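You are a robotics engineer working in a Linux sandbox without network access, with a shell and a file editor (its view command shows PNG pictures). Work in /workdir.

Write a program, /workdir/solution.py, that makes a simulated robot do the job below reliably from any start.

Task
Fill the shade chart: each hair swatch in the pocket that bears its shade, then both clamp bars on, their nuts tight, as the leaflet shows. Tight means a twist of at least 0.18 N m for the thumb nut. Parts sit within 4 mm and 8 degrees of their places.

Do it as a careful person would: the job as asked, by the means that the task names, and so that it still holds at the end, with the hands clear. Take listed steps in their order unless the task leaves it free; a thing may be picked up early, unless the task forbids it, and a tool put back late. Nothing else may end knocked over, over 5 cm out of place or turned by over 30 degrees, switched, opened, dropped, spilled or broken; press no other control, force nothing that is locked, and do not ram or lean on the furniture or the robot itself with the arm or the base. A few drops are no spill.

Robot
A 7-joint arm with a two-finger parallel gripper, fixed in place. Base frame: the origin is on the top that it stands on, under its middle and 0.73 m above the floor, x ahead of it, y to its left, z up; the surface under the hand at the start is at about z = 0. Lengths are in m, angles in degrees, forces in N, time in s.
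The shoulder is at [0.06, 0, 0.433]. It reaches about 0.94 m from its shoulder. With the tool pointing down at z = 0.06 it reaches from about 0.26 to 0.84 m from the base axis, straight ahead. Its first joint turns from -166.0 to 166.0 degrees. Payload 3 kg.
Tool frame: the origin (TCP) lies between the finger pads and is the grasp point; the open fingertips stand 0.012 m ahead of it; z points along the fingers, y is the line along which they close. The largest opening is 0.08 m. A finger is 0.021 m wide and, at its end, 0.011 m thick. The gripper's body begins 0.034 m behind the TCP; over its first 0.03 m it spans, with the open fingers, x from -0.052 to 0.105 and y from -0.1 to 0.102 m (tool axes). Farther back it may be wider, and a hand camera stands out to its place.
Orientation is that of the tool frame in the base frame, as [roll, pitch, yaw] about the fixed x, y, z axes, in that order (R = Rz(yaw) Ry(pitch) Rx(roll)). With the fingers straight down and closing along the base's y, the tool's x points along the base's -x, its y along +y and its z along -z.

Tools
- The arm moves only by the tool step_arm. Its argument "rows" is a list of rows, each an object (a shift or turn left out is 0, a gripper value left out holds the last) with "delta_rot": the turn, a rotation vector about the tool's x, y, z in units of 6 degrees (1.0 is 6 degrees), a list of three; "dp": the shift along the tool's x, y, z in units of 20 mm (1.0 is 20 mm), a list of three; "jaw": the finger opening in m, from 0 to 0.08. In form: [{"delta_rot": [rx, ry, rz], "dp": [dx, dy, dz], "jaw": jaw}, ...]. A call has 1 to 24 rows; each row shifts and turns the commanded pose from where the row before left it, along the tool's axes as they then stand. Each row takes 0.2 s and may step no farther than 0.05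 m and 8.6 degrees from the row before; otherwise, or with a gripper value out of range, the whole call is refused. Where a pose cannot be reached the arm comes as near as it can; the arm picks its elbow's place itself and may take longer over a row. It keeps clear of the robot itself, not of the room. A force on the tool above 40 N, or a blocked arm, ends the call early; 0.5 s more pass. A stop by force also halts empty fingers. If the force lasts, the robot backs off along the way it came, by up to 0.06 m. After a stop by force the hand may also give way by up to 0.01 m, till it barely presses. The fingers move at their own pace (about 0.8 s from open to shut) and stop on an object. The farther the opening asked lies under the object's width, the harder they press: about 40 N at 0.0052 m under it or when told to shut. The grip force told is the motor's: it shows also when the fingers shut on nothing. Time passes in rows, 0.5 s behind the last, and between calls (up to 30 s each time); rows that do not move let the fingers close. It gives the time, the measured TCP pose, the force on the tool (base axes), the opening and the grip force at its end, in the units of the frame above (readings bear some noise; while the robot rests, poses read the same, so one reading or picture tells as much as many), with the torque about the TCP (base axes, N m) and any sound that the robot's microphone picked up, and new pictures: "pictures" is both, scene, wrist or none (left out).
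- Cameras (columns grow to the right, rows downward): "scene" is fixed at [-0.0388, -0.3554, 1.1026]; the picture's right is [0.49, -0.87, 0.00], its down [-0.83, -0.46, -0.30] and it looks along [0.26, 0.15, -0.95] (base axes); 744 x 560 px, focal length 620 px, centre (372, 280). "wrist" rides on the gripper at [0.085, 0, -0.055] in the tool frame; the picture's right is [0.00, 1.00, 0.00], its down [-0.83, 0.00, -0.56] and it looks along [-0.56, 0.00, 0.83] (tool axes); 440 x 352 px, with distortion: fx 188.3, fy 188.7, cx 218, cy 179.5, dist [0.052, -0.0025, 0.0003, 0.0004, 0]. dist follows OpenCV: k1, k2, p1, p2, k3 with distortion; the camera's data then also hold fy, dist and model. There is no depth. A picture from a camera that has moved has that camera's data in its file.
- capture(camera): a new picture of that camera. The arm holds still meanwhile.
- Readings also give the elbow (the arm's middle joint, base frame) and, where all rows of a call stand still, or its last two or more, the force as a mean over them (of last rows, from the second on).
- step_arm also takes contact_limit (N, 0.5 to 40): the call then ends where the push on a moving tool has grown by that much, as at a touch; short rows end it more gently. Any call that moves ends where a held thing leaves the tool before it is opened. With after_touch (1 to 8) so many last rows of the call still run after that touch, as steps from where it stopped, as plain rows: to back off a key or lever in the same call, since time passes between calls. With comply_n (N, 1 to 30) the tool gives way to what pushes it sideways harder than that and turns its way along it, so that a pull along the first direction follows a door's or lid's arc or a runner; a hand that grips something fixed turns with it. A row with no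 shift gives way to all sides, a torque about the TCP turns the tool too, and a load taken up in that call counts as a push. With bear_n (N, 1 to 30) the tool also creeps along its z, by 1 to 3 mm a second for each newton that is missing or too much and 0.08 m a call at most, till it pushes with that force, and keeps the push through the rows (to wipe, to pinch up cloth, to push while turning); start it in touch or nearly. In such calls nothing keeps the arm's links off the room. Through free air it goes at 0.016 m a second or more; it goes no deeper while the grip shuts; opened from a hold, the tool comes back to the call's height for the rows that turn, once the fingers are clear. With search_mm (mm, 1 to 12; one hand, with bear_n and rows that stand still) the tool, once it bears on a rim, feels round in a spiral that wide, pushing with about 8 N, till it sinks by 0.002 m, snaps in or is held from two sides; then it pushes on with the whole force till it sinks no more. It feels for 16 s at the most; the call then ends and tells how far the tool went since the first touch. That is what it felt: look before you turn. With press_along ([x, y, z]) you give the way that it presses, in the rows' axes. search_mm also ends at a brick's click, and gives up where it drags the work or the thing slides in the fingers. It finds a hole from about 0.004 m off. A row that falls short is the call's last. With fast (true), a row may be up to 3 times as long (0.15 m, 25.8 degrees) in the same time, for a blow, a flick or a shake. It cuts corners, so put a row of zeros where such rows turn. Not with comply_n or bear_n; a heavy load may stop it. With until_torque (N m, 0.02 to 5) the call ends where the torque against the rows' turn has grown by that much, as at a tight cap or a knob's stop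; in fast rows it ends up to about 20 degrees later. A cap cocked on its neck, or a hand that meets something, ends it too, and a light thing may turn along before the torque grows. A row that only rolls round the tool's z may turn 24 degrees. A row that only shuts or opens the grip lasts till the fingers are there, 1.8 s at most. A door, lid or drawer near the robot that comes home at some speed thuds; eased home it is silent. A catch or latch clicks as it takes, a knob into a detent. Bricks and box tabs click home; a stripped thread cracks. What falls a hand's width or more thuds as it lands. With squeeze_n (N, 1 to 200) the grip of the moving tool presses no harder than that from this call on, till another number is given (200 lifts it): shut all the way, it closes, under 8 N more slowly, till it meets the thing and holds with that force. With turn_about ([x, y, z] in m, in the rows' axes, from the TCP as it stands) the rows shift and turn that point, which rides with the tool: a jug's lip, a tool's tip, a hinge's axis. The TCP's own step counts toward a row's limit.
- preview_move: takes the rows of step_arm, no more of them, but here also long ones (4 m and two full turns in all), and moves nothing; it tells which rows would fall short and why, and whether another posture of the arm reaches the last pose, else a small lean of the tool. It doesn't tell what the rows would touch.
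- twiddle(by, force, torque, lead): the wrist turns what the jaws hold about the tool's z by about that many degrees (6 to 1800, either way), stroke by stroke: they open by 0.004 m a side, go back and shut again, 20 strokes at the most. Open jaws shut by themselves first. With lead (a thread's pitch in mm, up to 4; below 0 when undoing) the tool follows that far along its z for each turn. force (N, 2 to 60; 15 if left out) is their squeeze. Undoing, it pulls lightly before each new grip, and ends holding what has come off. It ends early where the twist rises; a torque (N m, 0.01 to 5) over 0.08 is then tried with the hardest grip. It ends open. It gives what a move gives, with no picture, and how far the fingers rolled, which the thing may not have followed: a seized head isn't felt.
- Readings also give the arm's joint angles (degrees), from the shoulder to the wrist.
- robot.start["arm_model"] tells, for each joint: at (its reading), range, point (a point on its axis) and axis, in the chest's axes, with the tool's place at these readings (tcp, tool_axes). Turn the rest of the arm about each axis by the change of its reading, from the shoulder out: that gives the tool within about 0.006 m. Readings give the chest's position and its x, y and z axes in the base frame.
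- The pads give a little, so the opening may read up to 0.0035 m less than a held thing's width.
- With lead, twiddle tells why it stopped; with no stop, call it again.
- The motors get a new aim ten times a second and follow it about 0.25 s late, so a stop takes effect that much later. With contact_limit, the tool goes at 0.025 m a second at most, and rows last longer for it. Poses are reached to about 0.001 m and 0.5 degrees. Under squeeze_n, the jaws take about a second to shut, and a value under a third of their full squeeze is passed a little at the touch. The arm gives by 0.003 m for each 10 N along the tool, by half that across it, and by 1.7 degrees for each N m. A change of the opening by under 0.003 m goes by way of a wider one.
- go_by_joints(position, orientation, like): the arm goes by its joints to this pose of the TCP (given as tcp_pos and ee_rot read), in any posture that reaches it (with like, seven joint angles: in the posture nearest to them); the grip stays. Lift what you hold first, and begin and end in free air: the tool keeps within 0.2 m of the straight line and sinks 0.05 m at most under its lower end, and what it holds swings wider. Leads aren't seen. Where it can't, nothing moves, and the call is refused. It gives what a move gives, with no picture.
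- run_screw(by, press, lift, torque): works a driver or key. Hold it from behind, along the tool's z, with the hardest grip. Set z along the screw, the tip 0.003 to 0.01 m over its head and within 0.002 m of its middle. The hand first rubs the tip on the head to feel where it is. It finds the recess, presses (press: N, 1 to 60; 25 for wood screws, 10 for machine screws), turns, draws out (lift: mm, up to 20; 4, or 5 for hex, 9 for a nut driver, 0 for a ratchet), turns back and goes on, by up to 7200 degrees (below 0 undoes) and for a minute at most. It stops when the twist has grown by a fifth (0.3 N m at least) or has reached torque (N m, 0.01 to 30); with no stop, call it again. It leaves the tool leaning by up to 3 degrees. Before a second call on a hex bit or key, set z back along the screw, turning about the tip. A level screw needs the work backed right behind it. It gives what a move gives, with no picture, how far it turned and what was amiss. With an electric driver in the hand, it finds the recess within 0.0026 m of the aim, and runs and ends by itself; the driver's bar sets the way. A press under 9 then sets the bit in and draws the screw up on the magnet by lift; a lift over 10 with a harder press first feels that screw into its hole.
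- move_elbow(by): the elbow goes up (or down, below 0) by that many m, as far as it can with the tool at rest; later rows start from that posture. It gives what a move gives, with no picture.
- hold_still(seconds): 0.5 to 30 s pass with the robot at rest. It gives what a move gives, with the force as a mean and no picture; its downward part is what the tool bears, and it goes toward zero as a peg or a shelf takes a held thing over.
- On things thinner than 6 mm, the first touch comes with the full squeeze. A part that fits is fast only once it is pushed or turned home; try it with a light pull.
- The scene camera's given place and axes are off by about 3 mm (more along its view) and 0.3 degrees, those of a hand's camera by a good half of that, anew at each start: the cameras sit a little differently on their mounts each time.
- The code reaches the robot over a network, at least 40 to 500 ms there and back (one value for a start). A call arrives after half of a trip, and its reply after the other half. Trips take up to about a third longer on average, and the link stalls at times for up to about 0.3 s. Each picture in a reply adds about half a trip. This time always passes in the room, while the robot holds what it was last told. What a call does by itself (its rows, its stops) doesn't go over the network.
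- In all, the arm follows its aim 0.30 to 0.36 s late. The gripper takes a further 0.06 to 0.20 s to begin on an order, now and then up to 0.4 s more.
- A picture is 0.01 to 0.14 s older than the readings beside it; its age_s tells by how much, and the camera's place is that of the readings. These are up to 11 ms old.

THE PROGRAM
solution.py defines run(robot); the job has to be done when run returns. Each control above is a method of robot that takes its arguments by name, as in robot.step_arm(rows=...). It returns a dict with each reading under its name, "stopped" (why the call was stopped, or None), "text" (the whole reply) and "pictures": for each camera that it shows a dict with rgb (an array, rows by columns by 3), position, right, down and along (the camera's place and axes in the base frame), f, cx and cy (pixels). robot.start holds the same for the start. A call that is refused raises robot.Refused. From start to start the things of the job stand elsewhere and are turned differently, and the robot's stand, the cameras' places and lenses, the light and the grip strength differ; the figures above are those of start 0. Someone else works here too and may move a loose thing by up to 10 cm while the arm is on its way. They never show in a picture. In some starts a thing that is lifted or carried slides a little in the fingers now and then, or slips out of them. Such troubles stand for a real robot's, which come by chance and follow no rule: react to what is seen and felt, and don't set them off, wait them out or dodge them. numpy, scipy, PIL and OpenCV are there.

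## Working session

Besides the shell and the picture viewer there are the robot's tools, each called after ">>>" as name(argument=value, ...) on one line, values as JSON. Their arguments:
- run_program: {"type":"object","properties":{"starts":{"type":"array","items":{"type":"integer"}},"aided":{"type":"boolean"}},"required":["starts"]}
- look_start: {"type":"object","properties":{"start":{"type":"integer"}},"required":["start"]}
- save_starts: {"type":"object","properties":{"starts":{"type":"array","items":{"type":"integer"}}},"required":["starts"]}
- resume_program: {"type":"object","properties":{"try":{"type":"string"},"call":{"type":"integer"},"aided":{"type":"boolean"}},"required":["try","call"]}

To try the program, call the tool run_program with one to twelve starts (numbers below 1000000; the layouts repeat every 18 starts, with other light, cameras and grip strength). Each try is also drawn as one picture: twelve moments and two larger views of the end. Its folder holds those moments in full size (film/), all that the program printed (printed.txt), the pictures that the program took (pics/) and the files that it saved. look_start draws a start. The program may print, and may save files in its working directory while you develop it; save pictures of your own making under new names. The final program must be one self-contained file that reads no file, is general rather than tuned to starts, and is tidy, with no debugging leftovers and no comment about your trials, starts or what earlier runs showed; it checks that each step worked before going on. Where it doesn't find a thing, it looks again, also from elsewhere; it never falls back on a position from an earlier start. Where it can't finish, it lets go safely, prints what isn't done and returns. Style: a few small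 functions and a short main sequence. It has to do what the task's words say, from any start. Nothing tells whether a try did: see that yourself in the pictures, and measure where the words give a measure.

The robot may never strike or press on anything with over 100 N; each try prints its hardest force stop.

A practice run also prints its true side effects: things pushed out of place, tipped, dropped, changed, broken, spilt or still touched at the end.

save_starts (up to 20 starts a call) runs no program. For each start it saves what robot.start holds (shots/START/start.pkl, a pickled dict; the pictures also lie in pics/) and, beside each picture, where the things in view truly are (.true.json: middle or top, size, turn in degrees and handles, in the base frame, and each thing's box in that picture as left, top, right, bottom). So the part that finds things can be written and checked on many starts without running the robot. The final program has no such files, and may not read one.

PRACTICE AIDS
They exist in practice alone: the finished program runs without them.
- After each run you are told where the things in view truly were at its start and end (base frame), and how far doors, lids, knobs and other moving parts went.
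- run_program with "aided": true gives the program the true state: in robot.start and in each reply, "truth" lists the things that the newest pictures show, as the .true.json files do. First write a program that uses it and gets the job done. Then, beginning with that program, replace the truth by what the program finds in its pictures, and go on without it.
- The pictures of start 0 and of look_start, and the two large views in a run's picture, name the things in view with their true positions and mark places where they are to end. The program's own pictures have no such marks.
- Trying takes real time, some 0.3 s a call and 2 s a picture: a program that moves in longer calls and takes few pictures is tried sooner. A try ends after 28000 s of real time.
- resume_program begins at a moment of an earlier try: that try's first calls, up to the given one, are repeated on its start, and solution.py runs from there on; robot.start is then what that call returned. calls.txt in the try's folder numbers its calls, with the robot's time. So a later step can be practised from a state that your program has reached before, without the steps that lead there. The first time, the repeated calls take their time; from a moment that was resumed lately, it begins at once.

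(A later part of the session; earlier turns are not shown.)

View /workdir/runs/048_start124/film.png

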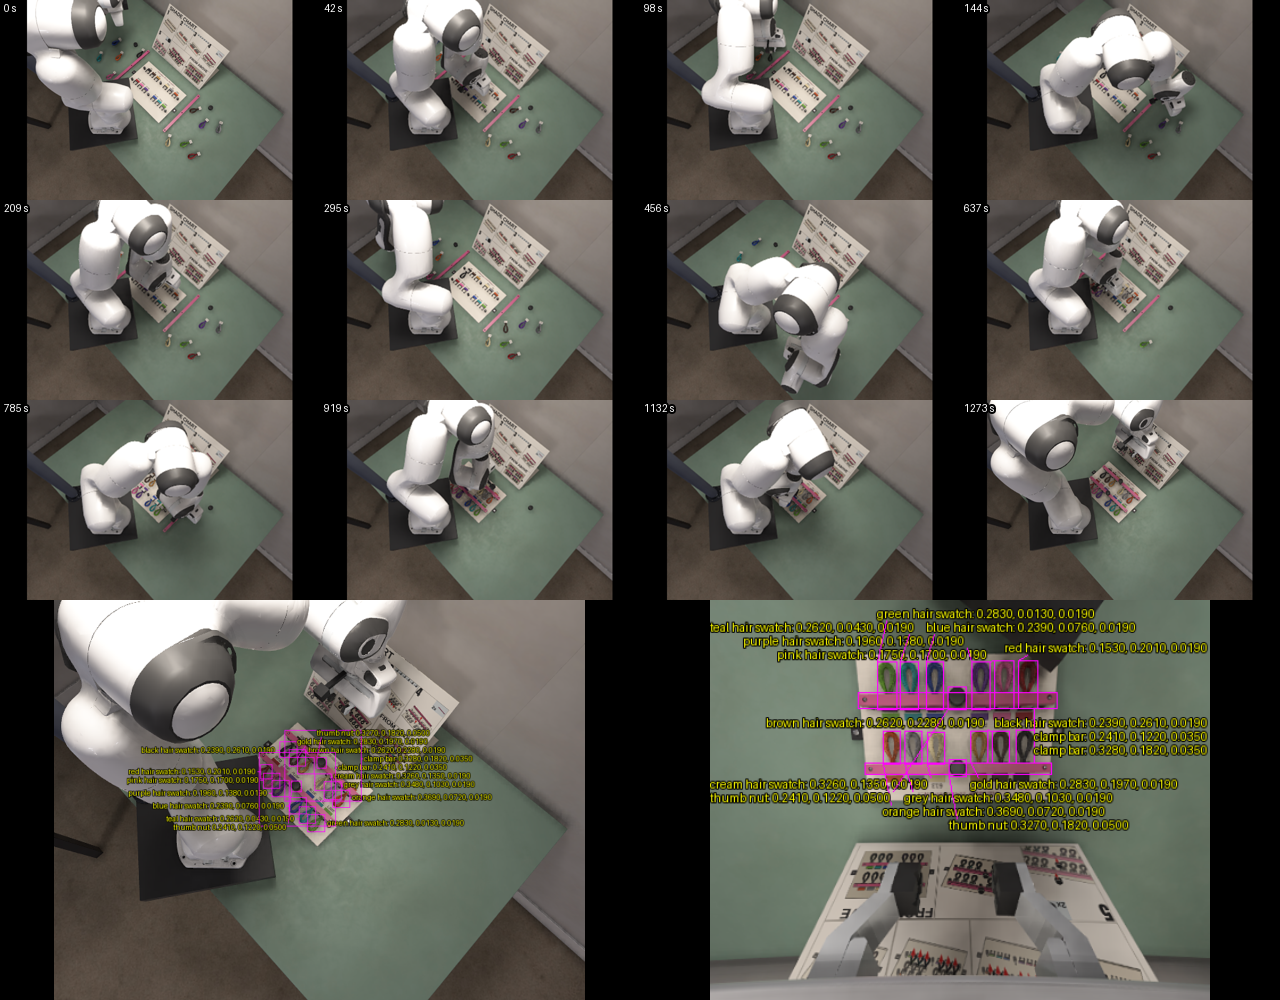

